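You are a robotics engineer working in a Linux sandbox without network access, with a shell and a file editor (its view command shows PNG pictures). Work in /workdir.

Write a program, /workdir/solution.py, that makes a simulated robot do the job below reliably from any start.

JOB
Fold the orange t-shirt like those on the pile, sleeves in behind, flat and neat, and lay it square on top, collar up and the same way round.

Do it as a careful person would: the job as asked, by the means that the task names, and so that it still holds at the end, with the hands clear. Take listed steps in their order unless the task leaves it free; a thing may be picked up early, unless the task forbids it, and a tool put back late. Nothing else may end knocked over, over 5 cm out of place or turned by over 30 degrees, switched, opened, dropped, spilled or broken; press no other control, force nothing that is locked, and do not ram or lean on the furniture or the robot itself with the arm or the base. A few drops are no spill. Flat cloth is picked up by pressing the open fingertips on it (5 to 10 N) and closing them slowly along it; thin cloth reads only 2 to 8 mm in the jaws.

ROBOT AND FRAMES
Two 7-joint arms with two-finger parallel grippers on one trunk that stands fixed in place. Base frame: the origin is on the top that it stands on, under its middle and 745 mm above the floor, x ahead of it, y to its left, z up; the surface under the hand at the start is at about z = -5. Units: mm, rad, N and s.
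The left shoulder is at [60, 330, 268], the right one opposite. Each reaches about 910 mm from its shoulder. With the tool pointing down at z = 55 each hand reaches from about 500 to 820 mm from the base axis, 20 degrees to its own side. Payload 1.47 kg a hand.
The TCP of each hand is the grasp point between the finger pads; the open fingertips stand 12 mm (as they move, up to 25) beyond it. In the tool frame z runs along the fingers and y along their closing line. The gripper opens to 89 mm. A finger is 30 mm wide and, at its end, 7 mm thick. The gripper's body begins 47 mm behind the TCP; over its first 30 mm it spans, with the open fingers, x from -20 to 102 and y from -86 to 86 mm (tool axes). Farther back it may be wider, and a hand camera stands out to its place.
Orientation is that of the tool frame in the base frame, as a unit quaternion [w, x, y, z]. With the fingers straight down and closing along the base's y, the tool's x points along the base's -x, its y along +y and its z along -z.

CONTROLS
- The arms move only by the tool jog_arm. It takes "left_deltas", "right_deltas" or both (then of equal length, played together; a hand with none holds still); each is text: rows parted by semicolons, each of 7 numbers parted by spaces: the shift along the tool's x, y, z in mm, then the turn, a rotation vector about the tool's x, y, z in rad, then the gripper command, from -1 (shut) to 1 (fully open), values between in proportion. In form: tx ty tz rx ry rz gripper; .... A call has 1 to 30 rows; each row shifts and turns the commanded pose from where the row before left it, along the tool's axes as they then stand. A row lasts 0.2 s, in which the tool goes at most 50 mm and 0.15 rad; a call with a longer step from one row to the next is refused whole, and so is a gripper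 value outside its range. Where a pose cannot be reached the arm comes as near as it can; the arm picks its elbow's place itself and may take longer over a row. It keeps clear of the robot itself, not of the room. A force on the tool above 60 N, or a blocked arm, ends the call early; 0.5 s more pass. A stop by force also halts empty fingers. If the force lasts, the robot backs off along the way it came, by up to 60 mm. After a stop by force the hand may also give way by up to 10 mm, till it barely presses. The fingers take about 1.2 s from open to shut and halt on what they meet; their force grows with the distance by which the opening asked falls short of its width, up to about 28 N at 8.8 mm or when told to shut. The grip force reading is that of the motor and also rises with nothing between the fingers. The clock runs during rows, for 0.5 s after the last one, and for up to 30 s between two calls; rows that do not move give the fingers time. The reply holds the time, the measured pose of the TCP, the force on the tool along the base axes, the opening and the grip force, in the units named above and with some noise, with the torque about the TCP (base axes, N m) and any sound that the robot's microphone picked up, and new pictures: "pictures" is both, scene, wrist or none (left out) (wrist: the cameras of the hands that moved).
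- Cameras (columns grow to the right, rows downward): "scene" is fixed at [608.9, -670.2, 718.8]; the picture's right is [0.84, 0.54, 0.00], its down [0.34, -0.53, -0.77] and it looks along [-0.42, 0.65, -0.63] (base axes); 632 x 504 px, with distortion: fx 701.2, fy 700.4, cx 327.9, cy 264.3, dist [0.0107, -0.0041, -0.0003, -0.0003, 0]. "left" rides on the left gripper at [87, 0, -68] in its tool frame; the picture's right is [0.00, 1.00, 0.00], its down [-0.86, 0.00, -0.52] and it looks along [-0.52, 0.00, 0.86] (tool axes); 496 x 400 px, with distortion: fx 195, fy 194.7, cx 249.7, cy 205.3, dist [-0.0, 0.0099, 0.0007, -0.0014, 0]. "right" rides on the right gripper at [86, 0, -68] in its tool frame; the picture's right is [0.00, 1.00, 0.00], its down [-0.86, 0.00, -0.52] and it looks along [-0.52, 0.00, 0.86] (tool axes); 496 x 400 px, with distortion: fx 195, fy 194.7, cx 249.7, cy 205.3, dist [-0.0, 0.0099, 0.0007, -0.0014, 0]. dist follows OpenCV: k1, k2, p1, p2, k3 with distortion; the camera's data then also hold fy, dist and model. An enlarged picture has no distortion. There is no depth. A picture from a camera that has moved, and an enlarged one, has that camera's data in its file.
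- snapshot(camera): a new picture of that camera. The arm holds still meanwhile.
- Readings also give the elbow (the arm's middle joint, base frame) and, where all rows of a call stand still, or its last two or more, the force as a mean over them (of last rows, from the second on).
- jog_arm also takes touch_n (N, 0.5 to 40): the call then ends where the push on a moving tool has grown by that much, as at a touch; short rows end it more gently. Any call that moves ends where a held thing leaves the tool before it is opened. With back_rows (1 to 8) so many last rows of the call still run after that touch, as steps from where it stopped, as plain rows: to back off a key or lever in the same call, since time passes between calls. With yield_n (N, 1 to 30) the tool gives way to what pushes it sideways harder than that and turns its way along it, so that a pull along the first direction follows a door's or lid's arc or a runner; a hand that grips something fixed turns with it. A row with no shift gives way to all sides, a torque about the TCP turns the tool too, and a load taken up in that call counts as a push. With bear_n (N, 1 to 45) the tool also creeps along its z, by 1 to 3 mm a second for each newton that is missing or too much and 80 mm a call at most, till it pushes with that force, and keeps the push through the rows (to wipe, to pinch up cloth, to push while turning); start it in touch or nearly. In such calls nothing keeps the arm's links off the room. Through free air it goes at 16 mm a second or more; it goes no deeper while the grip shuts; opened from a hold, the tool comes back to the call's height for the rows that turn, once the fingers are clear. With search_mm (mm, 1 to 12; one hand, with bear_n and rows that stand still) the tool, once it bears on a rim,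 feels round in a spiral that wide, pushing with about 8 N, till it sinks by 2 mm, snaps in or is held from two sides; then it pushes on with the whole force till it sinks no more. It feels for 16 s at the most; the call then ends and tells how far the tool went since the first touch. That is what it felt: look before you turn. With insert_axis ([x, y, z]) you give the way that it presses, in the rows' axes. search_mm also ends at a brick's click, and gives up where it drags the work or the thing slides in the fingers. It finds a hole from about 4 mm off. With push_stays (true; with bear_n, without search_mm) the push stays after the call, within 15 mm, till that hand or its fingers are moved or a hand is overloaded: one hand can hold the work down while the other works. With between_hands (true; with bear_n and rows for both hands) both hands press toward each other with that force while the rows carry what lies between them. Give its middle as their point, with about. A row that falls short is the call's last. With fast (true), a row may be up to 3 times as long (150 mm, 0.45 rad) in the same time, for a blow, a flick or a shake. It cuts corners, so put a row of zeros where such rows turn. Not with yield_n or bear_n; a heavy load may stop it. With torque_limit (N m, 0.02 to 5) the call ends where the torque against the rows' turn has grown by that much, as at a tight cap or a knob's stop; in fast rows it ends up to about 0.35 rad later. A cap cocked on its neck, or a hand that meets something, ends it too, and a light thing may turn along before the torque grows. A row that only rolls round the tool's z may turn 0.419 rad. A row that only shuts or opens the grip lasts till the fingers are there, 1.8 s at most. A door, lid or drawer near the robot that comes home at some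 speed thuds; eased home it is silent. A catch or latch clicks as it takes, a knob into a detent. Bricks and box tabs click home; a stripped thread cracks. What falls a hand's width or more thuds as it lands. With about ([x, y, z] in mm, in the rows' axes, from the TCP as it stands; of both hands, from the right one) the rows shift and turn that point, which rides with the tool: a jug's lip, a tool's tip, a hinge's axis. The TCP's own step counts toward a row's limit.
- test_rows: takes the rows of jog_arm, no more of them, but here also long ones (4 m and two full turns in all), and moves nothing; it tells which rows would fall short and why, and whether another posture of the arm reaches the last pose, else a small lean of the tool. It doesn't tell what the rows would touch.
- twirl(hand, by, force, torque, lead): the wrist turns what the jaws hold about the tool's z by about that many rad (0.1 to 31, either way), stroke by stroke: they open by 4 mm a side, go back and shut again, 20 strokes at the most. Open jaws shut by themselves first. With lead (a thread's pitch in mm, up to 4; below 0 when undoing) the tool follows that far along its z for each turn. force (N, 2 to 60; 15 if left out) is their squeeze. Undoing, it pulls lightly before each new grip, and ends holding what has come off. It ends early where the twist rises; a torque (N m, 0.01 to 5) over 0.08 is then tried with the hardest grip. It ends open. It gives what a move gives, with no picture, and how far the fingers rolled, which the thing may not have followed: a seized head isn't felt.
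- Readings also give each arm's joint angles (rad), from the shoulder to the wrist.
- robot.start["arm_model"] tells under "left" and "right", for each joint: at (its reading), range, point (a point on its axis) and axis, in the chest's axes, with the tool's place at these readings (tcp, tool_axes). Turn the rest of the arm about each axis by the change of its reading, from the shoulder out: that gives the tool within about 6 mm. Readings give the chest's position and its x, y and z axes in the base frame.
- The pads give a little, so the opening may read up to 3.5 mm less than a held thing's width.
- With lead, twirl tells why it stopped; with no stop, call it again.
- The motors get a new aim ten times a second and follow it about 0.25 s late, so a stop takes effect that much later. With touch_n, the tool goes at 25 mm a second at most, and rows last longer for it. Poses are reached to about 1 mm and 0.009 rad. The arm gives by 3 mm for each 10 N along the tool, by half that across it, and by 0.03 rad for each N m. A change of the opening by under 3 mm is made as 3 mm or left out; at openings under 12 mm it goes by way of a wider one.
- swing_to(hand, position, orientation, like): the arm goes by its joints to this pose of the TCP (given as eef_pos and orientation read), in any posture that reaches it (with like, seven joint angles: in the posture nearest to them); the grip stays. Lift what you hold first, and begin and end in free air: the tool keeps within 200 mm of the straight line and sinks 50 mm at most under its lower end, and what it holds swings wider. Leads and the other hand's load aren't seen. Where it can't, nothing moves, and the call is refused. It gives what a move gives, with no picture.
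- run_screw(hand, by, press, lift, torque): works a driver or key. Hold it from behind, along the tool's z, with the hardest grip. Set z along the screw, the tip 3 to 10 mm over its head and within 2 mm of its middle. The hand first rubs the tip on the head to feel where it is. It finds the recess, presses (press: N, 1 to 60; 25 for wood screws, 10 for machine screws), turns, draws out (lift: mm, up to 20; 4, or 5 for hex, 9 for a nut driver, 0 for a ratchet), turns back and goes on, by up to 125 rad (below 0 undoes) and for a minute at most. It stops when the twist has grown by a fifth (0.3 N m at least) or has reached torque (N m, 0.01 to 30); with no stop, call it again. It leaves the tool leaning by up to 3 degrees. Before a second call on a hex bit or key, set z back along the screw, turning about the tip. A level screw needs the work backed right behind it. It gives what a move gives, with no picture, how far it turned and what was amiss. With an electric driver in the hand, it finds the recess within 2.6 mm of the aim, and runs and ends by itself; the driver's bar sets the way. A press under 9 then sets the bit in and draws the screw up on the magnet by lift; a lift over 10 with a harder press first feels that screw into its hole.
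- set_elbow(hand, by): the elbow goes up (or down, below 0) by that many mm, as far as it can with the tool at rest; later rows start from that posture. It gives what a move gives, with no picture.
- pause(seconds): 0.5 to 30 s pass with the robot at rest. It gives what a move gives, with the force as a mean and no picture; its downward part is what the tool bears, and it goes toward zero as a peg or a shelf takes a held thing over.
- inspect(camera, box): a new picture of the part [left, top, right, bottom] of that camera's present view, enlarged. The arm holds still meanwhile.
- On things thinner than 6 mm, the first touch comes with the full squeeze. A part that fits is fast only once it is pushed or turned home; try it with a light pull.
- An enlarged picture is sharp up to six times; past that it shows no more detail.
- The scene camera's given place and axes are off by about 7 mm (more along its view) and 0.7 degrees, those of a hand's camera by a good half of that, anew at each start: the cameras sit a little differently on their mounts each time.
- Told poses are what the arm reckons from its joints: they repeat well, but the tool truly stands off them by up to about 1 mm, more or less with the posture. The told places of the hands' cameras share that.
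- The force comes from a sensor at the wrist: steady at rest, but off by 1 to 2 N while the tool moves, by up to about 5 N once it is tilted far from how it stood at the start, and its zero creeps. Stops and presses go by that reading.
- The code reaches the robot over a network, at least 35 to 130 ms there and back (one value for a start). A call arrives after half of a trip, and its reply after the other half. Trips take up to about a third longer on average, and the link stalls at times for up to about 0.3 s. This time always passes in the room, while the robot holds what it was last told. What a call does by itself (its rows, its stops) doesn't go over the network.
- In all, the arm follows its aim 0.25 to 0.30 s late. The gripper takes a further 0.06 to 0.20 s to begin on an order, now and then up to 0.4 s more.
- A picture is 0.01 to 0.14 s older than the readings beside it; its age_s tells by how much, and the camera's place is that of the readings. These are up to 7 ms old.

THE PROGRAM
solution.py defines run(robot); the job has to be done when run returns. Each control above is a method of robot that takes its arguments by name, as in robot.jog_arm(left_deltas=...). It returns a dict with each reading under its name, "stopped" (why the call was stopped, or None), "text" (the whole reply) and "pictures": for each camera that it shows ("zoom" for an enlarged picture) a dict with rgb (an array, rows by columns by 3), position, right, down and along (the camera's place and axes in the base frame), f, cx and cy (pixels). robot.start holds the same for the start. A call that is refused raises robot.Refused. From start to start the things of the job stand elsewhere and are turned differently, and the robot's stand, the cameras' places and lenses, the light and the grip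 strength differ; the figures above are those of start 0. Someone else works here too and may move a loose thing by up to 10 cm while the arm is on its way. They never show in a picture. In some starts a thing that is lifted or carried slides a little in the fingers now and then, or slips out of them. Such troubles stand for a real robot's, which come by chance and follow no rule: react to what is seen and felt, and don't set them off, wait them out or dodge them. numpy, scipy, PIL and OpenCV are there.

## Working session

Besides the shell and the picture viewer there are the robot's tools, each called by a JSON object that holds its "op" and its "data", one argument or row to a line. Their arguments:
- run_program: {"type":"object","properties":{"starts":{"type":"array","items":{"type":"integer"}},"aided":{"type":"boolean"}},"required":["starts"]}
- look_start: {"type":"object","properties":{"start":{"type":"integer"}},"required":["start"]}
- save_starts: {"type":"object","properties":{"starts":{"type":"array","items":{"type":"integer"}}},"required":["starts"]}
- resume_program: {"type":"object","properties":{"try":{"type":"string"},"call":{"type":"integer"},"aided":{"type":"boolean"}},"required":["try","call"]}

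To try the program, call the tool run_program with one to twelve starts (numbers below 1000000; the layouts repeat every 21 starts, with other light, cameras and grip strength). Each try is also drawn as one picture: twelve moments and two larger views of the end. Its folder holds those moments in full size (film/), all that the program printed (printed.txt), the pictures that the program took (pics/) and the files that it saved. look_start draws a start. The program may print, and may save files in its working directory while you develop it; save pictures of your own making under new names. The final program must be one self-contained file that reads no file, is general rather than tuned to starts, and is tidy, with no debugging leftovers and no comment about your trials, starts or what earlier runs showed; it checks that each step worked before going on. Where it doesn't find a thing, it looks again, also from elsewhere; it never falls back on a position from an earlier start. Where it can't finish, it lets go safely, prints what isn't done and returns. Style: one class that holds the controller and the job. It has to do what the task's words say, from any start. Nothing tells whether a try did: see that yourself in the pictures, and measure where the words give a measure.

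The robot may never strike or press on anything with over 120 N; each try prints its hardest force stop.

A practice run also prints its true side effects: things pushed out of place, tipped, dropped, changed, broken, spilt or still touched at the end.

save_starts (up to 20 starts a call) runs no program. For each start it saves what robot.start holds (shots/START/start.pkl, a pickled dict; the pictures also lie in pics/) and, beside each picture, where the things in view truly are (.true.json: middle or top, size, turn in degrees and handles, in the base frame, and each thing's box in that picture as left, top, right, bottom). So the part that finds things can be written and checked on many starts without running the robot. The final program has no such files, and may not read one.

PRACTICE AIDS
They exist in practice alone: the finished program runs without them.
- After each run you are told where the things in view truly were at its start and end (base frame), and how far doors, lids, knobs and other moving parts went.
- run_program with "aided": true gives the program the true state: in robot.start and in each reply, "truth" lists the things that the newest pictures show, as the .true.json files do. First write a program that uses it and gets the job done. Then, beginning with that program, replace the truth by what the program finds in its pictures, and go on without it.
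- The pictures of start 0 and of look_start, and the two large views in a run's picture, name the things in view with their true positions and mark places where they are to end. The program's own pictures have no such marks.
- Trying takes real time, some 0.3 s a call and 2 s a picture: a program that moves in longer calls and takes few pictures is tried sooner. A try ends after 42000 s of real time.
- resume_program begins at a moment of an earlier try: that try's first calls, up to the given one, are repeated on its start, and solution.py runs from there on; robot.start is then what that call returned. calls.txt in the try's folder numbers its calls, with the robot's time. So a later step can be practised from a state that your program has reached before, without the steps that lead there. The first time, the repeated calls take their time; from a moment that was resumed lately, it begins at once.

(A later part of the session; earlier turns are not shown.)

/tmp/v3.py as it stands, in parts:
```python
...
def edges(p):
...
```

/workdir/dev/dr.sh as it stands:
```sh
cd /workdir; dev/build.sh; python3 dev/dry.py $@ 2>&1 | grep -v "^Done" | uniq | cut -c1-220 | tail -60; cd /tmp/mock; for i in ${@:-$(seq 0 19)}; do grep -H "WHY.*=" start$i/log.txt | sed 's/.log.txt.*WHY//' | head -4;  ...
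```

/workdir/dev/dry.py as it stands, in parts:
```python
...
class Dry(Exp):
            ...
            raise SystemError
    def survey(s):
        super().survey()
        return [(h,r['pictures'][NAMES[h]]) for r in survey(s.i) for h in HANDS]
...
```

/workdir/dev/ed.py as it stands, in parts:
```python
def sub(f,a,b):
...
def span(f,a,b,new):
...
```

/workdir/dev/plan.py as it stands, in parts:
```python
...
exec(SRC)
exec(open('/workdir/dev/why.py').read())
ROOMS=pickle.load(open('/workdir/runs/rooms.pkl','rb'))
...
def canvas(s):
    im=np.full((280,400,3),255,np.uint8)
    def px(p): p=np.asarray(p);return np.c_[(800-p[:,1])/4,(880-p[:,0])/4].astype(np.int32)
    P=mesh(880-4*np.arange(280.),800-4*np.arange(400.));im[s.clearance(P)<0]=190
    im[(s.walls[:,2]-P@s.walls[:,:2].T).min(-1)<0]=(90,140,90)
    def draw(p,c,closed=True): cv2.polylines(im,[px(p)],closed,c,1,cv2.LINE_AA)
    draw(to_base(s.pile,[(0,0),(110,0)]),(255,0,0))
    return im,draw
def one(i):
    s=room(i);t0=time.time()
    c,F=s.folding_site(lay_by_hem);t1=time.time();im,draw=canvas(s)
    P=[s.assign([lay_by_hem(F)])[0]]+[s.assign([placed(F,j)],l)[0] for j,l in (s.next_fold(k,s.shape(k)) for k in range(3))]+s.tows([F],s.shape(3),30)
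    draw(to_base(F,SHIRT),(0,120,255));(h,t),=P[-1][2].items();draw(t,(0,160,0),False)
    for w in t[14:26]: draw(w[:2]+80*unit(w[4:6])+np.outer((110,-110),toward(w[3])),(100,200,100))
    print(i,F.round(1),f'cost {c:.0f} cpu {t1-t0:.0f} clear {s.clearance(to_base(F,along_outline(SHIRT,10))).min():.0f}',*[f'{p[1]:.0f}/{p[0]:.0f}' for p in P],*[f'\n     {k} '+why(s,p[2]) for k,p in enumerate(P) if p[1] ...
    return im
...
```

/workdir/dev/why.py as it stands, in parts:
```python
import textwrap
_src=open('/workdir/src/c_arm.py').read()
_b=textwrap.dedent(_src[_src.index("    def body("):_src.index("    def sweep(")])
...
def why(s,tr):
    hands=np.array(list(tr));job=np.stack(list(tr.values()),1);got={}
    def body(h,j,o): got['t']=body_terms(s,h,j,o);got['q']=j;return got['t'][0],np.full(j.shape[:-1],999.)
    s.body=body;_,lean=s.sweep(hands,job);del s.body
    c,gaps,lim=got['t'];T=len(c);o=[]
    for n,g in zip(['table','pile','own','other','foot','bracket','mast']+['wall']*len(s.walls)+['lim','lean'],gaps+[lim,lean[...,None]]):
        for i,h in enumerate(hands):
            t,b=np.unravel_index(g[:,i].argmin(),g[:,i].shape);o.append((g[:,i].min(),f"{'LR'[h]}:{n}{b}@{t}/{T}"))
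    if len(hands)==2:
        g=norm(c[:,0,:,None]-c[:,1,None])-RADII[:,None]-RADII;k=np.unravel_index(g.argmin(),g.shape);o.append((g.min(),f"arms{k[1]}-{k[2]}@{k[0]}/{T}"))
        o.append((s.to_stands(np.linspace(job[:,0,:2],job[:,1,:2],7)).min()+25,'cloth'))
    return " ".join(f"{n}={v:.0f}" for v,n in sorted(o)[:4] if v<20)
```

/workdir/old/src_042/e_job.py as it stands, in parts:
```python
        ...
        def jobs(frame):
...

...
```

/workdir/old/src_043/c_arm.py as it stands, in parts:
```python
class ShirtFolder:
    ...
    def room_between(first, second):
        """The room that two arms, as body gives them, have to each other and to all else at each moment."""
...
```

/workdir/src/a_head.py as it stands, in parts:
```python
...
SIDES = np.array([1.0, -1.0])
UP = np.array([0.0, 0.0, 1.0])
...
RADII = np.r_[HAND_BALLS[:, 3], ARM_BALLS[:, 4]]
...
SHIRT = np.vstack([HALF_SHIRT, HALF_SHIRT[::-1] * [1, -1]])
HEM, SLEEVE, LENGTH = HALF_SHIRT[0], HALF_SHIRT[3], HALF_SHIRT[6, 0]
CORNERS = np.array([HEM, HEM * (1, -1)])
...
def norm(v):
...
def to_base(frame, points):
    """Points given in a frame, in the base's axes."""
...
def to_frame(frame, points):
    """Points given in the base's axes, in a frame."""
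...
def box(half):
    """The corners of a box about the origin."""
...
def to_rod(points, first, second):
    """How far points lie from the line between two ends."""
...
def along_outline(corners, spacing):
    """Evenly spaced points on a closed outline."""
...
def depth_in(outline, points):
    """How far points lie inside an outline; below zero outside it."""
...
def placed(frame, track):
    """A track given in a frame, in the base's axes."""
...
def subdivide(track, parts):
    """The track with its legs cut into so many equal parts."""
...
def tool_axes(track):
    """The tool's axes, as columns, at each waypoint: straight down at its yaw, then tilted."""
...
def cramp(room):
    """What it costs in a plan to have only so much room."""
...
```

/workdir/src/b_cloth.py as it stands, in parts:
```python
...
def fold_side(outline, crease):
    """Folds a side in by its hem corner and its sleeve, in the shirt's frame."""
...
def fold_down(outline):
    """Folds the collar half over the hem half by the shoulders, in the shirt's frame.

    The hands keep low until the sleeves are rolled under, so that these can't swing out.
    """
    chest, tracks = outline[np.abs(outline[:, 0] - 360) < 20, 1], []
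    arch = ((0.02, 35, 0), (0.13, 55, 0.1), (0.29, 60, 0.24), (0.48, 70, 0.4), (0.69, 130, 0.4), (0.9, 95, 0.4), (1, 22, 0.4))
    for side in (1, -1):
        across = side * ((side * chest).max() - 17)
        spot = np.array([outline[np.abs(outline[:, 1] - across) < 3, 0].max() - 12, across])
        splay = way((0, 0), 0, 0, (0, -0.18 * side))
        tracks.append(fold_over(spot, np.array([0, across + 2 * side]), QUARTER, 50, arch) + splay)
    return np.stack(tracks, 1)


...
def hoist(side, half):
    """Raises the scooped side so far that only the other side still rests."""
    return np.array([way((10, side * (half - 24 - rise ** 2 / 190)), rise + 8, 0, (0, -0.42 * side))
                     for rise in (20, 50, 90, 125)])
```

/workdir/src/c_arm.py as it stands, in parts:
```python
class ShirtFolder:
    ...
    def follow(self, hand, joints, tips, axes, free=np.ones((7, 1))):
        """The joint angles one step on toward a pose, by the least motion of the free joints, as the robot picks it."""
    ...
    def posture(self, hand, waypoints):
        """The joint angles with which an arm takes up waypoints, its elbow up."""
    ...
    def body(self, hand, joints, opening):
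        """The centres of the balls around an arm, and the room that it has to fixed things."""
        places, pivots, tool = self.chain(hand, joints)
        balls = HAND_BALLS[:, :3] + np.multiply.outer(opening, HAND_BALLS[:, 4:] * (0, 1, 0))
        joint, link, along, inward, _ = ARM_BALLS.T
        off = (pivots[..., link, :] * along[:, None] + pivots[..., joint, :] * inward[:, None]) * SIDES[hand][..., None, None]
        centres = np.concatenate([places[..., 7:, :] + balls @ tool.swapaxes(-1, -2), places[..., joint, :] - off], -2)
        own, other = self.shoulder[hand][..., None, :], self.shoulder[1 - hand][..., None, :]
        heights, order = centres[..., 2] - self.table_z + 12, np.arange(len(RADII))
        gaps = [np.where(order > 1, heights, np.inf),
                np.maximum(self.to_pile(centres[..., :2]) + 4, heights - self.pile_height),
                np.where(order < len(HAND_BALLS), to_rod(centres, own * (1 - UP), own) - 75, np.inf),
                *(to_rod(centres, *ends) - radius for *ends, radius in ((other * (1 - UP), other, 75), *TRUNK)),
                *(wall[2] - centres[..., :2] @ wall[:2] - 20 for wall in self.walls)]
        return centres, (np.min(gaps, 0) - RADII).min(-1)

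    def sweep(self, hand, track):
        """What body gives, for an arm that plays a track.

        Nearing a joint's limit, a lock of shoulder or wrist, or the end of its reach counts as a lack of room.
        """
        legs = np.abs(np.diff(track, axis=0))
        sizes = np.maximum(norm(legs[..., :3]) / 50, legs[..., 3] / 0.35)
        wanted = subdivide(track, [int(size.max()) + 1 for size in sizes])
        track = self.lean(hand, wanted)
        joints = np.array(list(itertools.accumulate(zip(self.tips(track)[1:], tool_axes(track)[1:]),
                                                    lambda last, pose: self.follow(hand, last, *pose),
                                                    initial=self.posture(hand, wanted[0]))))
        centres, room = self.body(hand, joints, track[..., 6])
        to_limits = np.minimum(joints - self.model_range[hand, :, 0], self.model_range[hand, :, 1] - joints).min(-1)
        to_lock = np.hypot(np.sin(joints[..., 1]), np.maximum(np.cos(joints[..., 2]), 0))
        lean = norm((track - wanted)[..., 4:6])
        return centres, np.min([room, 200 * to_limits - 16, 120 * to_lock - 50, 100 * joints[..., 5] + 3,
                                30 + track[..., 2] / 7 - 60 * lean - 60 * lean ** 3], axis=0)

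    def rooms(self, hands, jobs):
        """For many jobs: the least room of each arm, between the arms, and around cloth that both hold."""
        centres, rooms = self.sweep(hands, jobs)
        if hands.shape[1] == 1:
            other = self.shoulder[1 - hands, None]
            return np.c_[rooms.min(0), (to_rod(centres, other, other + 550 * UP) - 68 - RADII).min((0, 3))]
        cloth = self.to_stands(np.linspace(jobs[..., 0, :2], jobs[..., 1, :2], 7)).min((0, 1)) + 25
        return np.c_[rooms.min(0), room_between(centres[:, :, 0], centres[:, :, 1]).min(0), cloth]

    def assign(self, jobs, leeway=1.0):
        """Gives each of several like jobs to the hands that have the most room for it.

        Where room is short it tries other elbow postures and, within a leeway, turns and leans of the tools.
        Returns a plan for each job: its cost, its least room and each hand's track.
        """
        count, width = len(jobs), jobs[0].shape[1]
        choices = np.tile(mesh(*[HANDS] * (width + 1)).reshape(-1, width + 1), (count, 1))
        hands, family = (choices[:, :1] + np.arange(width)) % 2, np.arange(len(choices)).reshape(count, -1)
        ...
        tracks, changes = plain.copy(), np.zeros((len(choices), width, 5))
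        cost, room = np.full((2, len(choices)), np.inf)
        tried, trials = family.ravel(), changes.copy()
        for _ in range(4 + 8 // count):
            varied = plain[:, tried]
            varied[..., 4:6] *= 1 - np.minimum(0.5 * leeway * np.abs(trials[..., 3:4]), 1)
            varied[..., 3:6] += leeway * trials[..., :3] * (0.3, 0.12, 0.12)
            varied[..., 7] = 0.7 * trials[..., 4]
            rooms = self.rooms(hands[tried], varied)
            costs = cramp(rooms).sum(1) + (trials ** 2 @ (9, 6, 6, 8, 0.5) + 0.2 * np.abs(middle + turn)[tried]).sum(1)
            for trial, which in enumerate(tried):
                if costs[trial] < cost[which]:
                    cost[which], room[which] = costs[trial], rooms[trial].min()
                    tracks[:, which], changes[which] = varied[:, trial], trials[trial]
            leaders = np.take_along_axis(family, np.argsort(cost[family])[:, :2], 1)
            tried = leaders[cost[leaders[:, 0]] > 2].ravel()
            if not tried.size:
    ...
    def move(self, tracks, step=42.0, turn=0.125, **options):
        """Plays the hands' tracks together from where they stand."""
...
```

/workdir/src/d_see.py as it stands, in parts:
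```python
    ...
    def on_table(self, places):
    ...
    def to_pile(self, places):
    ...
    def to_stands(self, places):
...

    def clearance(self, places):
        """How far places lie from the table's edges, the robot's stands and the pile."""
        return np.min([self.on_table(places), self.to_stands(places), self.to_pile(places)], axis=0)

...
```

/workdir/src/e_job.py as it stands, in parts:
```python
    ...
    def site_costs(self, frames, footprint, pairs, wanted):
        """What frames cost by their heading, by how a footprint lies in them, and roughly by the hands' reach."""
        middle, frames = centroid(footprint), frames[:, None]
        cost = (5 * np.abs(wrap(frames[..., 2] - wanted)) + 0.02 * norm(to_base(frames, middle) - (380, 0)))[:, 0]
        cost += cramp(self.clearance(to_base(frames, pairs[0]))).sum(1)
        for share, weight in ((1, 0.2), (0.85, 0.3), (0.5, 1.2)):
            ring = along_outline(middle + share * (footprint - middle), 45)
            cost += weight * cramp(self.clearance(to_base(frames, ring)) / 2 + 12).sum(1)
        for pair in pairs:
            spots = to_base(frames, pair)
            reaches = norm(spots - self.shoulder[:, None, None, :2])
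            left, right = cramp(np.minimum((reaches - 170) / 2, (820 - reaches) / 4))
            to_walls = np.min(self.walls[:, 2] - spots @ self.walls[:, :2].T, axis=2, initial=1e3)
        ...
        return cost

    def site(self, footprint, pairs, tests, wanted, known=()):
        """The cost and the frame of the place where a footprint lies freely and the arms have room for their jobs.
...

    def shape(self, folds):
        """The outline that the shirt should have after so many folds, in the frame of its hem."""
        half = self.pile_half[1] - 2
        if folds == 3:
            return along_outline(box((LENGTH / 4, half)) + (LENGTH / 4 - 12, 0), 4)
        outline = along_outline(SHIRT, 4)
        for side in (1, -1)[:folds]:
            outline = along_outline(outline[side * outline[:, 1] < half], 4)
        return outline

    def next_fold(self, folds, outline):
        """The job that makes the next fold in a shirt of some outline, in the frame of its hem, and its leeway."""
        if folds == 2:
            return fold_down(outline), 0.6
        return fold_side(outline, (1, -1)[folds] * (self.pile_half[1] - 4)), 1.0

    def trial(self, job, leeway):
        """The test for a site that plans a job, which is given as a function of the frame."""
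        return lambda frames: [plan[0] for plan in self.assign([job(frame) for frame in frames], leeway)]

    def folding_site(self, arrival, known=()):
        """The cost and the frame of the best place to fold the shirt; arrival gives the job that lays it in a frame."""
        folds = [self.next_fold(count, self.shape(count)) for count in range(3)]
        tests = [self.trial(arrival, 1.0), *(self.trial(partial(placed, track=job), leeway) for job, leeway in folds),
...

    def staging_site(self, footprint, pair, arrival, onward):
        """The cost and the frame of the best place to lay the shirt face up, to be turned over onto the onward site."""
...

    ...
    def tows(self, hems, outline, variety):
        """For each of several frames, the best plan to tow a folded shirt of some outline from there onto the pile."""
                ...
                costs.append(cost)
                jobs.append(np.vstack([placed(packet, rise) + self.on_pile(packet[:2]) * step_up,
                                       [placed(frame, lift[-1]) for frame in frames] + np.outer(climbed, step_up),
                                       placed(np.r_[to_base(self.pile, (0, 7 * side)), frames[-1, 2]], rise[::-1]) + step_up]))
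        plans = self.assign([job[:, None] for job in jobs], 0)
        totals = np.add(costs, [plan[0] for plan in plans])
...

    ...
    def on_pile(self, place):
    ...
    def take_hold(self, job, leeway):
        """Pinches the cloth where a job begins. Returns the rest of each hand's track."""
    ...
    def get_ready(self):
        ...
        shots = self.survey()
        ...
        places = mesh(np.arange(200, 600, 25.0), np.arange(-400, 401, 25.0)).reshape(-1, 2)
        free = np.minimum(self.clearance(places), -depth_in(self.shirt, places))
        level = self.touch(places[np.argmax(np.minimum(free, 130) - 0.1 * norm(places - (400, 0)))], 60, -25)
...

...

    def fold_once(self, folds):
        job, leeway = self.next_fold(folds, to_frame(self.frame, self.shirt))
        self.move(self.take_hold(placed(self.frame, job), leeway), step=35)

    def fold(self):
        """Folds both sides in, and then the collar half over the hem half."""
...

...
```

View /workdir/dev/m.png

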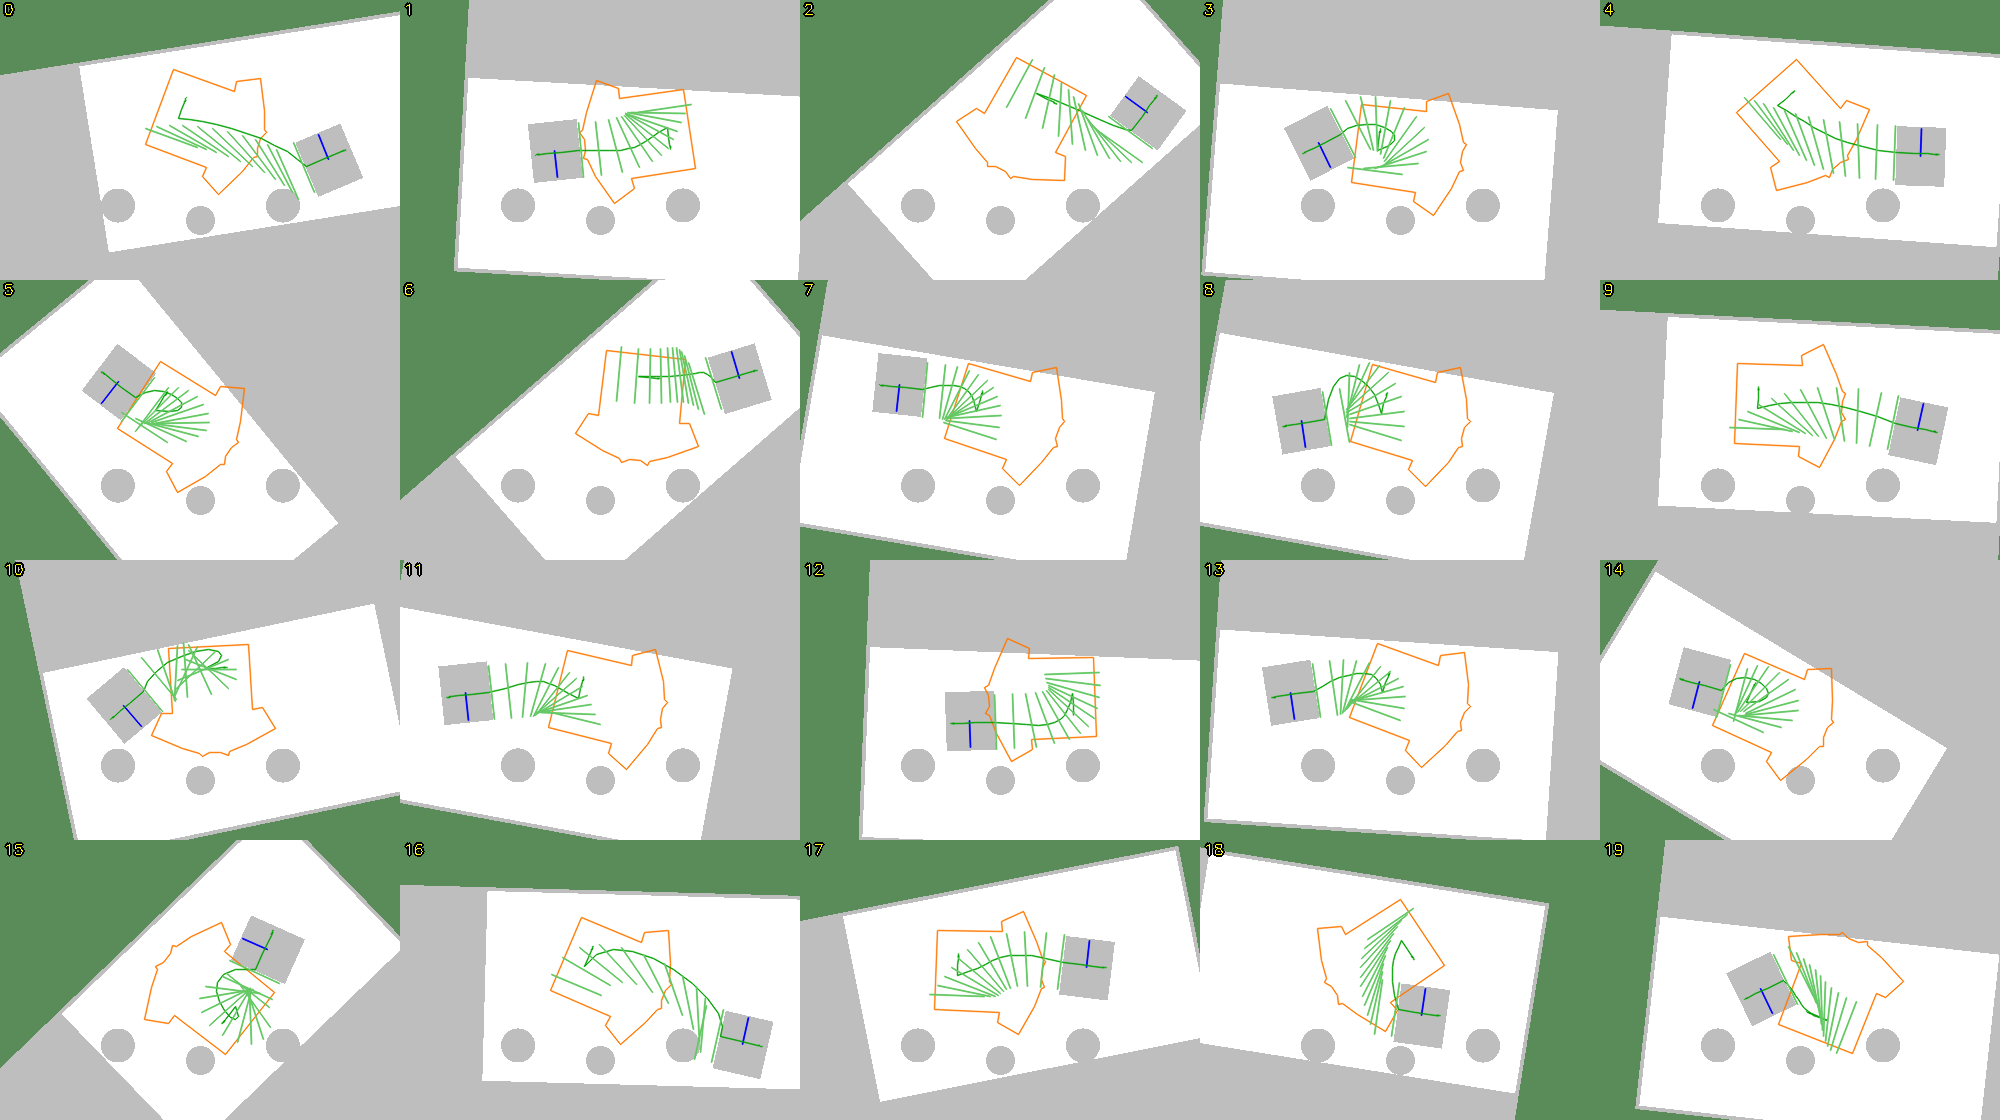

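```bash
cd /workdir && grep -B5 "STOP stopped in row" runs/045_start148/log.txt | cut -c1-300 | tail -22; grep -h -B2 "left the tool" runs/04[0-5]*/log.txt | grep "move<take_hold" | sed 's/q=[^|]*//g' | cut -c1-170 | tail -20; cat runs/045_start148/calls.txt | sed -n '136,137p' | cut -c1-400
```

```text
#7 [25s t=19.8]   swing<swing<approach<touch<get_ready  224 191 580 o=88.7 F=0 0 0 q=0.6 -0.5 0.0 1.4 0.0 2.2 1.6 | 400 -50 130 o=0.0 F=-0 0 0 q=0.6 0.0 0.1 2.3 -0.0 0.8 0.7
#7 [25s t=19.8] POSTURE off by 0.13 wanted [ 0.7  0.   0.   2.3 -0.   0.8  0.7]
#8 [26s t=20.8]   move<touch<get_ready  224 191 580 o=88.7 F=0 0 0 q=0.6 -0.5 0.0 1.4 0.0 2.2 1.6 | 400 -50 80 o=0.0 F=-0 0 0 q=0.7 0.1 0.0 2.3 -0.0 0.7 0.7
#9 [30s t=25.6]   move<touch<get_ready STOP stopped in row 21 (right hand): the force on the tool changed by as much as was asked; the commanded pose now lies on the row's line, as far along as the tool got 224 191 580 o=88.7 F=0 0 0 q=0.6 -0.5 0.0 1.4 0.0 2.2 1.6 | 400 -50 24 o=0.0 F=-0 -0 1 q=0.7 
#10 [31s t=27.0]   move<touch<get_ready  224 191 580 o=88.7 F=0 0 0 q=0.6 -0.5 0.0 1.4 0.0 2.2 1.6 | 400 -50 130 o=0.0 F=0 0 -0 q=0.7 0.0 0.0 2.3 0.0 0.8 0.7
#11 [39s t=30.6]   swing<swing<approach<touch<get_ready  224 191 580 o=88.7 F=0 0 0 q=0.6 -0.5 0.0 1.4 0.0 2.2 1.6 | 284 174 164 o=0.0 F=-0 0 0 q=1.1 0.3 0.0 1.8 -0.0 1.0 -0.4
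#12 [40s t=31.6]   move<touch<get_ready  224 191 580 o=88.7 F=0 0 0 q=0.6 -0.5 0.0 1.4 0.0 2.2 1.6 | 284 175 113 o=0.0 F=0 0 0 q=1.1 0.4 0.0 1.9 -0.0 0.9 -0.4
#13 [44s t=36.0]   move<touch<get_ready STOP stopped in row 19 (right hand): the force on the tool changed by as much as was asked; the commanded pose now lies on the row's line, as far along as the tool got 224 191 580 o=88.7 F=0 0 0 q=0.6 -0.5 0.0 1.4 0.0 2.2 1.6 | 284 175 65 o=0.0 F=-0 0 0 q=1.1 
--
#131 [1706s t=364.6]   move<take_hold<free_hem  316 -43 28 o=28.5 F=0 0 2 q=0.7 0.3 0.3 2.3 -0.1 0.6 1.5 | 15 -211 26 o=28.5 F=-0 2 5 q=1.4 -0.4 0.6 3.1 0.4 0.9 -1.5
#132 [1805s t=371.0]   move<take_hold<free_hem  316 -44 26 o=2.8 F=0 1 9 q=0.7 0.3 0.3 2.3 -0.1 0.6 1.5 | 17 -215 25 o=0.9 F=0 -1 9 q=1.4 -0.4 0.6 3.1 0.4 0.9 -1.5
#133 [1839s t=373.0]   move<take_hold<free_hem  316 -44 26 o=2.8 F=0 1 9 q=0.7 0.3 0.3 2.3 -0.1 0.6 1.5 | 17 -214 24 o=26.7 F=0 -0 3 q=1.4 -0.4 0.6 3.1 0.4 0.9 -1.5
#134 [1855s t=374.0]   move<take_hold<free_hem  316 -44 26 o=2.8 F=0 2 9 q=0.7 0.3 0.3 2.3 -0.1 0.6 1.5 | 16 -212 25 o=40.9 F=0 1 4 q=1.4 -0.4 0.6 3.1 0.4 0.9 -1.5
#135 [1888s t=376.2]   move<take_hold<free_hem  316 -44 26 o=2.8 F=0 2 9 q=0.7 0.3 0.3 2.3 -0.1 0.6 1.5 | 17 -216 24 o=4.7 F=0 2 3 q=1.4 -0.4 0.6 3.1 0.4 0.9 -1.5
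#136 [1909s t=377.3]   move<free_hem STOP stopped in row 3 (right hand): the held thing left the tool; the commanded pose is now the measured one 313 -43 100 o=2.8 F=0 -0 1 q=0.7 0.2 0.3 2.2 -0.0 0.8 1.5 | 19 -214 99 o=0.0 F=-0 0 0 q=1.5 -1.0 0.4 3.1 0.4 1.3 -1.6
--
#176 [2697s t=512.7]   move<settle<approach<reach_for<reach_for  224 191 583 o=28.5 F=0 1 1 q=0.7 -0.4 0.0 1.3 0.0 2.2 0.6 | 171 -91 492 o=27.6 F=-0 0 0 q=1.3 -0.5 0.1 1.7 -0.3 2.0 1.8
#177 [2699s t=515.4]   swing<swing<approach<reach_for<reach_for  224 191 583 o=28.5 F=0 1 1 q=0.7 -0.4 0.0 1.3 0.0 2.2 0.6 | 31 -184 122 o=27.6 F=-1 0 0 q=1.8 -1.0 0.0 3.1 -0.0 1.3 1.1
#178 [2700s t=517.9]   swing<swing<approach<reach_for<reach_for  159 58 123 o=28.5 F=0 1 1 q=0.8 -0.5 0.5 2.8 0.3 0.8 -1.1 | 32 -184 123 o=27.6 F=-0 0 1 q=1.8 -1.0 0.0 3.0 -0.0 1.3 1.1
#179 [2704s t=519.3]   move<take_hold<free_hem  160 58 27 o=28.5 F=0 0 2 q=0.7 -0.1 0.6 2.9 0.2 0.4 -1.0 | 30 -179 28 o=28.5 F=-1 2 6 q=1.8 -0.4 0.0 3.1 -0.0 0.8 1.1
#180 [2770s t=525.7]   move<take_hold<free_hem  160 56 26 o=2.5 F=-1 0 9 q=0.7 -0.1 0.6 2.9 0.2 0.4 -1.0 | 32 -182 26 o=1.9 F=0 -1 8 q=1.8 -0.4 0.1 3.1 -0.0 0.8 1.1
#181 [2782s t=526.9]   move<free_hem STOP stopped in row 4 (right hand): the held thing left the tool; the commanded pose is now the measured one 158 58 122 o=2.5 F=0 0 0 q=0.8 -0.5 0.5 2.8 0.3 0.8 -1.1 | 33 -182 122 o=0.3 F=-0 0 0 q=1.8 -1.0 0.0 3.1 -0.0 1.3 1.1
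#134 [1855s t=374.0]   move<take_hold<free_hem  316 -44 26 o=2.8 F=0 2 9 | 16 -212 25 o=40.9 F=0 1 4 
#135 [1888s t=376.2]   move<take_hold<free_hem  316 -44 26 o=2.8 F=0 2 9 | 17 -216 24 o=4.7 F=0 2 3 
#179 [2704s t=519.3]   move<take_hold<free_hem  160 58 27 o=28.5 F=0 0 2 | 30 -179 28 o=28.5 F=-1 2 6 
#180 [2770s t=525.7]   move<take_hold<free_hem  160 56 26 o=2.5 F=-1 0 9 | 32 -182 26 o=1.9 F=0 -1 8 
#56 [1292s t=232.0]   move<take_hold<fold_once  57 -86 26 o=29.6 F=0 -1 5 | 198 -390 25 o=31.2 F=2 1 4 
#57 [1332s t=234.4]   move<take_hold<fold_once  57 -85 25 o=2.1 F=1 -1 6 | 194 -390 23 o=3.6 F=-3 -0 23 
136 452.9 s swing_to
137 454.3 s jog_arm
```

```bash
cd /workdir && cat > /tmp/e.py <<'E'
import sys;sys.path.insert(0,'/workdir/dev')
from ed import *
span('src/c_arm.py','    def sweep(','    def assign(','''    def sweep(self, hand, track):
        """What body gives, for an arm that plays a track; nearing a joint's limit or a lock counts as a lack of room."""
        legs = np.abs(np.diff(track, axis=0))
        sizes = np.maximum(norm(legs[..., :3]) / 50, legs[..., 3] / 0.35)
        joints = [self.posture(hand, track[0])]
        track = self.lean(hand, subdivide(track, [int(size.max()) + 1 for size in sizes]))
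        for tips, axes in zip(self.tips(track)[1:], tool_axes(track)[1:]):
            joints.append(self.follow(hand, joints[-1], tips, axes))
        joints = np.array(joints)
        centres, room = self.body(hand, joints, track[..., 6])
        to_limits = np.minimum(joints - self.model_range[hand, :, 0], self.model_range[hand, :, 1] - joints).min(-1)
        to_lock = np.hypot(np.sin(joints[..., 1]), np.maximum(np.cos(joints[..., 2]), 0))
        return centres, np.min([room, 200 * to_limits - 16, 120 * to_lock - 50, 100 * joints[..., 5] + 5], axis=0)

    def rooms(self, hands, jobs, leeway):
        """For many jobs: the least room of each arm, between the arms, and around cloth that both hold.

        Leaning for the sake of reach and working low at the table's edge count as a lack of room.
        """
        centres, rooms = self.sweep(hands, jobs)
        lean, heights = norm(self.lean(hands, jobs) - jobs), jobs[..., 2]
        to_reach = np.clip(4 * heights - 10, 30, min(45 + 40 * leeway, 70)) - 60 * lean - 40 * lean ** 3
        rooms = np.concatenate([rooms, to_reach, self.on_table(jobs[..., :2]) + heights]).min(0)
        if hands.shape[1] == 1:
            other = self.shoulder[1 - hands, None]
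            return np.c_[rooms, (to_rod(centres, other, other + 550 * UP) - 72 - RADII).min((0, 3))]
        cloth = self.to_stands(np.linspace(jobs[..., 0, :2], jobs[..., 1, :2], 7)).min((0, 1)) + 25
        return np.c_[rooms, room_between(centres[:, :, 0], centres[:, :, 1]).min(0), cloth]

''')
sub('src/c_arm.py','self.rooms(hands[tried], varied)','self.rooms(hands[tried], varied, leeway)')
sub('src/c_arm.py','np.maximum(self.to_pile(centres[..., :2]) + 4, heights - self.pile_height)','np.maximum(self.to_pile(centres[..., :2]), heights - self.pile_height) + 8')
span('src/d_see.py','    def clearance(','    def survey(','''    def to_things(self, places):
        return np.minimum(self.to_stands(places), self.to_pile(places))

''')
span('src/e_job.py','        cost += cramp(self.clearance(to_base(frames, pairs[0])))','        for pair in pairs:','''        for share, weight in ((1, 0.08), (0.8, 0.4), (0.5, 1.2)):
            ring = to_base(frames, along_outline(middle + share * (footprint - middle), 45))
            cost += (weight * cramp(self.on_table(ring) / 2 + 12) + 0.3 * cramp(self.to_things(ring))).sum(1)
''')
sub('src/e_job.py','free = np.minimum(self.clearance(places), -depth_in(self.shirt, places))','free = np.min([self.on_table(places), self.to_things(places), -depth_in(self.shirt, places)], axis=0)')
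span('src/e_job.py','    def shape(','    def trial(','''    def shape(self, folds):
        """The outline that the shirt should have after so many folds, in the frame of its hem."""
        half = self.pile_half[1] + 1
        if folds == 3:
            return along_outline(box((LENGTH / 4, half)) + (LENGTH / 4 - 20, 0), 4)
        outline = along_outline(SHIRT, 4)
        for side in (1, -1)[:folds]:
            outline = along_outline(outline[side * outline[:, 1] < half], 4)
        return outline

    def next_fold(self, folds, outline, frame):
        """The job that makes the next fold in a shirt that has some outline in the frame of its hem."""
        if folds == 2:
            return placed(frame, fold_down(outline))
        places = to_base(frame, outline)
        places -= np.maximum(places @ self.edges[:, :2].T - self.edges[:, 2] + 17, 0) @ self.edges[:, :2]
        return placed(frame, fold_side(to_frame(frame, places), SIDES[folds] * (self.pile_half[1] - 1)))

''')
span('src/e_job.py','        folds = [self.next_fold(count','    def staging_site(','''        folds = [self.trial(partial(self.next_fold, count, self.shape(count)), 0.8) for count in range(3)]
        tests = [self.trial(arrival, 1.0), *folds, lambda frames: [plan[0] for plan in self.tows(frames, self.shape(3), 4)]]
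        pairs = [CORNERS, CORNERS + (LENGTH + 50, 0), np.array([HEM, SLEEVE]), np.array([HEM, SLEEVE]) * (1, -1)]
        return self.site(SHIRT * (1.05, 1), pairs, tests, self.pile[2] + np.pi, known)

''')
span('src/e_job.py','    def fold_once(','    def fold(','''    def fold_once(self, folds):
        self.move(self.take_hold(self.next_fold(folds, to_frame(self.frame, self.shirt), self.frame), 0.8), step=35)

''')
sub('src/b_cloth.py','np.array([0, across + 2 * side])','np.array([2, across + 2 * side])')
sub('src/b_cloth.py','for rise in (20, 50, 90, 125)]','for rise in (12, 50, 90, 115)]')
span('src/e_job.py','                jobs.append(np.vstack([placed(packet, rise)','        plans = self.assign([job[:, None]','''                jobs.append(np.vstack([placed(packet, rise) + self.on_pile(packet[:2]) * step_up,
                                       [placed(frame, lift[-1]) for frame in frames] + np.outer(0.8 * climbed, step_up),
                                       placed(np.r_[to_base(self.pile, (0, 6 * side)), frames[-1, 2]], rise[::-1]) + step_up]))
''')
sub('dev/plan.py','s.clearance(P)<0','np.minimum(s.on_table(P),s.to_things(P))<0')
sub('dev/dry.py','s.clearance(P)<0','np.minimum(s.on_table(P),s.to_things(P))<0')
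sub('dev/plan.py','s.clearance(to_base','s.to_things(to_base')
sub('dev/plan.py','[s.assign([placed(F,j)],l)[0] for j,l in (s.next_fold(k,s.shape(k)) for k in range(3))]','[s.assign([s.next_fold(k,s.shape(k),F)],.8)[0] for k in range(3)]')
sub('dev/why.py',"s.body=body;_,lean=s.sweep(hands,job);del s.body","s.body=body;_,lean=s.sweep(hands,job);del s.body;ln=norm(s.lean(hands,job)-job)")
sub('dev/why.py',"['lim','lean'],gaps+[lim,lean[...,None]]","['lim','lock','lean','edge'],gaps+[lim,np.where(lean<lim.min(-1)-.1,lean,99)[...,None],(np.clip(4*job[...,2]-10,30,70)-60*ln-40*ln**3)[...,None],(s.on_table(job[...,:2])+job[...,2])[...,None]]")
E
python3 /tmp/e.py; cat > dev/pl.sh <<'E'
cd /workdir; python3 dev/plan.py $@
E
time python3 dev/plan.py 1 3 5 10 12 14 15 18 19 7 22 24 26 31 33 35 36 39 40 8
```

```text
3 [246.5 173.4   4.8] cost 347 cpu 25 clear 12 2/47 8/29 2/32 3/53 4/79 
     0 L:mast6@12/23=2 L:lim3@21/23=4 L:lean0@3/23=9 arms19-1@0/23=16 
     2 R:foot6@3/21=2 R:bracket6@3/21=5 R:lim3@7/21=6 R:lean0@1/21=13 
     3 L:lim3@16/22=3 R:pile1@18/22=5 L:other6@0/22=8 L:wall19@21/22=9 
     4 L:lim3@30/43=4
1 [ 380.2 -379.4    1.8] cost 194 cpu 29 clear 31 16/15 18/6 18/6 14/12 2/75 
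     4 R:lean0@3/47=2 R:lim3@18/47=9
5 [439.9 214.2   4.1] cost 400 cpu 23 clear 10 -2/48 14/10 9/25 0/62 22/64 
     0 R:pile0@18/23=-2 arms22-12@15/23=15 R:mast6@4/23=17 L:lock0@0/23=17 
     3 L:pile1@17/22=0 R:pile1@17/22=3 arms8-6@5/22=13 R:bracket8@3/22=16
10 [543.8 -51.3   3.1] cost 381 cpu 28 clear -6 9/20 19/4 1/26 11/32 0/201 
     2 R:pile0@2/21=1 R:lim3@15/21=1 R:wall20@20/21=11 
     4 L:wall18@51/52=0 L:lim3@39/52=1 L:wall18@34/52=3
12 [ 352.  -420.8    1.6] cost 354 cpu 22 clear 10 12/32 15/10 15/10 -0/35 -3/94 
     3 L:pile0@2/22=-0 L:other11@18/22=-0 L:lean0@11/22=6 arms11-14@10/22=14 
     4 R:lean0@3/47=-3 R:lim3@20/47=9
14 [428.  238.8   4.1] cost 312 cpu 21 clear 2 -4/59 15/9 6/33 6/33 22/73 
     0 R:pile0@18/23=-4 R:mast6@4/23=6 arms17-11@22/23=13 R:other6@14/23=18
15 [ 143.9 -214.5    0.9] cost 537 cpu 19 clear -8 9/46 15/20 8/18 4/40 15/135 
     3 R:lim3@16/22=4 L:other4@19/22=11 arms6-8@2/22=20
18 [507.4 -83.    2.1] cost 258 cpu 29 clear -17 14/10 20/2 18/16 14/20 -4/126 
     4 L:other11@40/43=-0
19 [ 355.3 -393.3    1.8] cost 359 cpu 24 clear -2 -8/86 14/9 18/7 15/15 -5/115 
     0 L:edge0@3/23=-8 L:lean0@3/23=-3 R:lim3@13/23=14 
     4 R:lean0@3/45=-5 R:lim3@17/45=2 R:other11@42/45=18
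7 [370.9 203.9   4.5] cost 185 cpu 30 clear 34 17/15 18/21 12/11 6/22 22/37
22 [ 374.3 -375.5    1.7] cost 193 cpu 31 clear 29 15/13 15/10 14/12 17/7 2/74 
     4 R:lean0@3/46=2 R:lim3@2/46=2
24 [312.5 164.    4.6] cost 341 cpu 32 clear 14 10/29 6/27 12/35 1/25 2/93 
     3 L:lim3@16/22=1 L:pile0@17/22=2 L:other6@0/22=15 
     4 L:lim3@31/44=2 L:wall18@43/44=3
26 [461.8 178.3   4. ] cost 380 cpu 25 clear 18 1/36 19/7 10/22 -0/40 22/68 
     0 R:pile1@19/23=1 arms16-11@22/23=12 L:lock0@0/23=19 
     3 L:pile1@17/22=-0 L:wall18@12/22=3 arms8-6@0/22=15 R:lim3@2/22=20
33 [ 367.3 -417.6    1.7] cost 282 cpu 27 clear 6 1/42 18/4 16/7 14/21 1/74 
     0 R:edge0@3/23=1 L:lean0@3/23=10 L:other8@14/23=13 
     4 R:lean0@3/45=1 R:lim3@19/45=8
31 [ 454.5 -351.8    1.9] cost 305 cpu 38 clear 97 15/14 18/7 18/5 21/10 -7/289 
     4 L:own6@50/51=-7 L:lim6@48/51=-4 L:wall18@50/51=1 L:wall18@33/51=12
35 [431.1 214.9   4.1] cost 292 cpu 23 clear 9 2/34 20/14 14/22 10/24 22/73 
     0 R:pile0@19/23=2 R:mast6@3/23=7 arms15-13@22/23=9
36 [ 127.2 -201.1    1. ] cost 601 cpu 27 clear 2 1/56 9/37 7/21 4/56 -5/183 
     0 L:bracket0@14/23=1 L:foot1@15/23=7 L:mast12@16/23=8 L:wall13@0/23=9 
     3 R:lim3@16/22=4 L:other8@19/22=9 L:wall18@2/22=12 arms6-8@2/22=17 
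     4 R:foot2@2/45=-5 R:mast11@3/45=-3 R:bracket4@3/45=-3 R:lock0@28/45=14
39 [511.9 -75.5   2.1] cost 261 cpu 34 clear -9 12/14 22/3 10/18 12/26 -4/127 
     4 L:other11@40/43=-0
40 [ 344.4 -401.2    1.7] cost 348 cpu 30 clear 0 0/56 11/14 19/6 11/18 -8/129 
     0 L:edge0@3/23=0 L:lean0@3/23=2 L:lock0@7/23=6 R:lim3@13/23=12 
     4 R:lean0@3/43=-8 R:lim3@16/43=-2 R:other11@40/43=18
8 [401.8 142.9   4.4] cost 204 cpu 36 clear 59 15/11 10/25 21/5 15/14 22/70
real	5m11.331s
user	9m3.872s
sys	0m38.045s
```

View /workdir/dev/m.png

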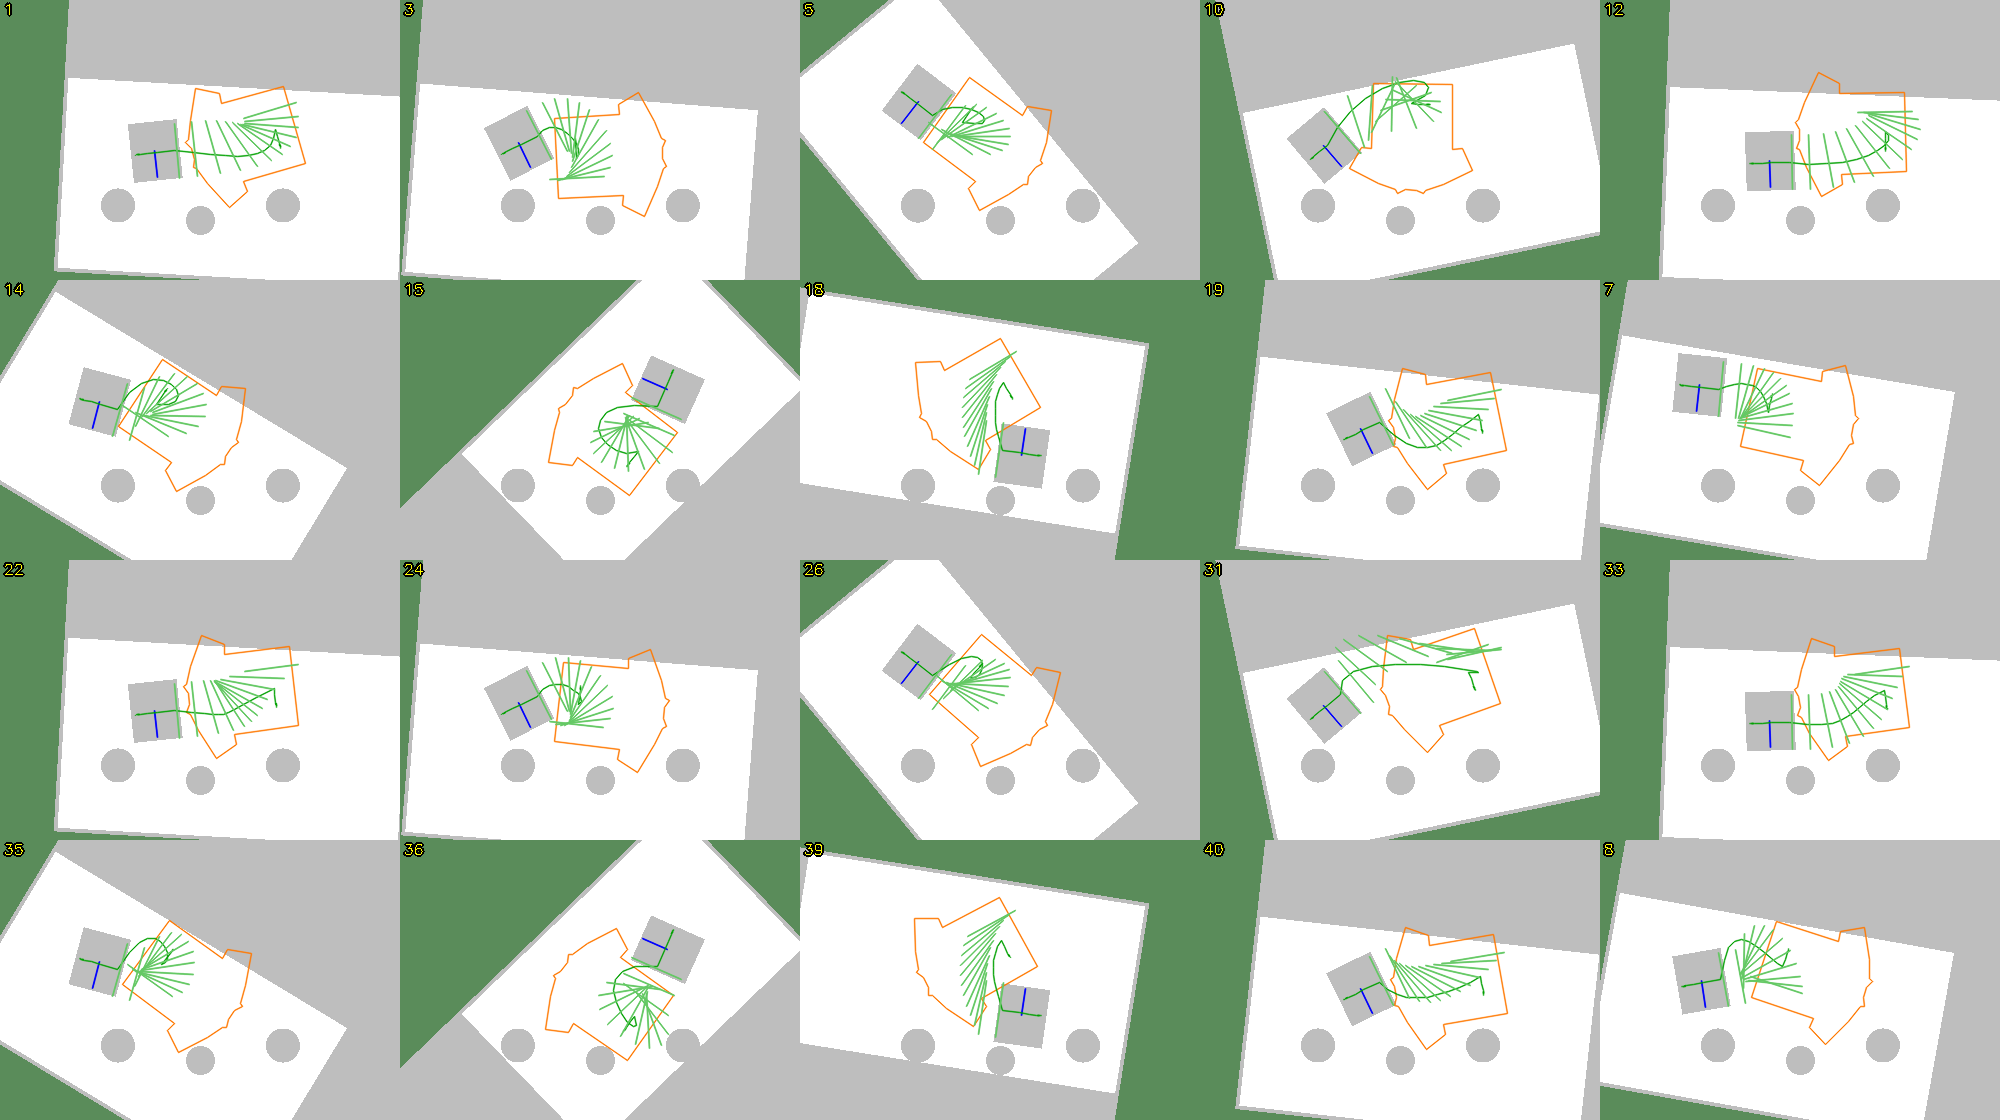

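```bash
cd /workdir && cat dev/fin.py; ls -d runs/04[0-9]* runs/05*  | tr '\n' ' '; python3 dev/fin.py '045_start1*/*stack*,04[6-9]_*/*resumed*,05[0-2]_*/*resumed*'
```

```text
"""final views in the pile's measured frame"""
import sys;sys.path.insert(0,'/workdir/dev')
from show import *
def fin(f,size=400):
    d,s=load(f);fr=s.pile
    im,px,d,s=top(f,size,170,fr[2],fr[:2],55)
    cv2.polylines(im,[px(to_base(fr,box(s.pile_half)))],True,(255,255,255),1)
    for t in d['truth'] or []:
        if t['name'].startswith('orange'):
            cv2.putText(im,f"th {t['top_z']-s.table_z-42:.0f} mid {t['centre'][2]-s.table_z-42:.0f}",(130,size-8),0,.5,(0,0,0),1)
            for p in px(np.array(t['corners'])[:,:2]): cv2.circle(im,tuple(map(int,p)),3,(0,255,255),-1)
    return im
if __name__=='__main__':
    F=files(sys.argv[1]);mont([fin(f) for f in F]+[cv2.resize(cv2.imread(g),(400,320)) for g in sys.argv[2:]],'/workdir/dev/m.png',5,labels=[f.split('/')[-2][:4]+label(f) for f in F]+[g[5:] for g in sys.argv[2:]])
runs/040_start4 runs/041_start0 runs/041_start4 runs/042_start0 runs/042_start4 runs/043_start126 runs/043_start127 runs/043_start128 runs/043_start129 runs/043_start130 runs/043_start132 runs/043_start133 runs/043_start134 runs/043_start135 runs/043_start137 runs/043_start139 runs/043_start143 runs/044_start30 runs/044_start9 runs/045_start147 runs/045_start148 runs/045_start150 runs/045_start151 runs/045_start152 runs/045_start153 runs/045_start154 runs/045_start156 runs/045_start157 runs/045_start159 runs/045_start161 runs/045_start165 runs/046_start157 runs/047_start157 runs/048_start157 runs/049_start157 runs/050_start157 runs/051_start157 runs/052_start157 runs/053_start156 runs/054_start156 runs/055_start156 runs/056_start156 runs/057_start156 runs/058_start156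 runs/059_start156 
```

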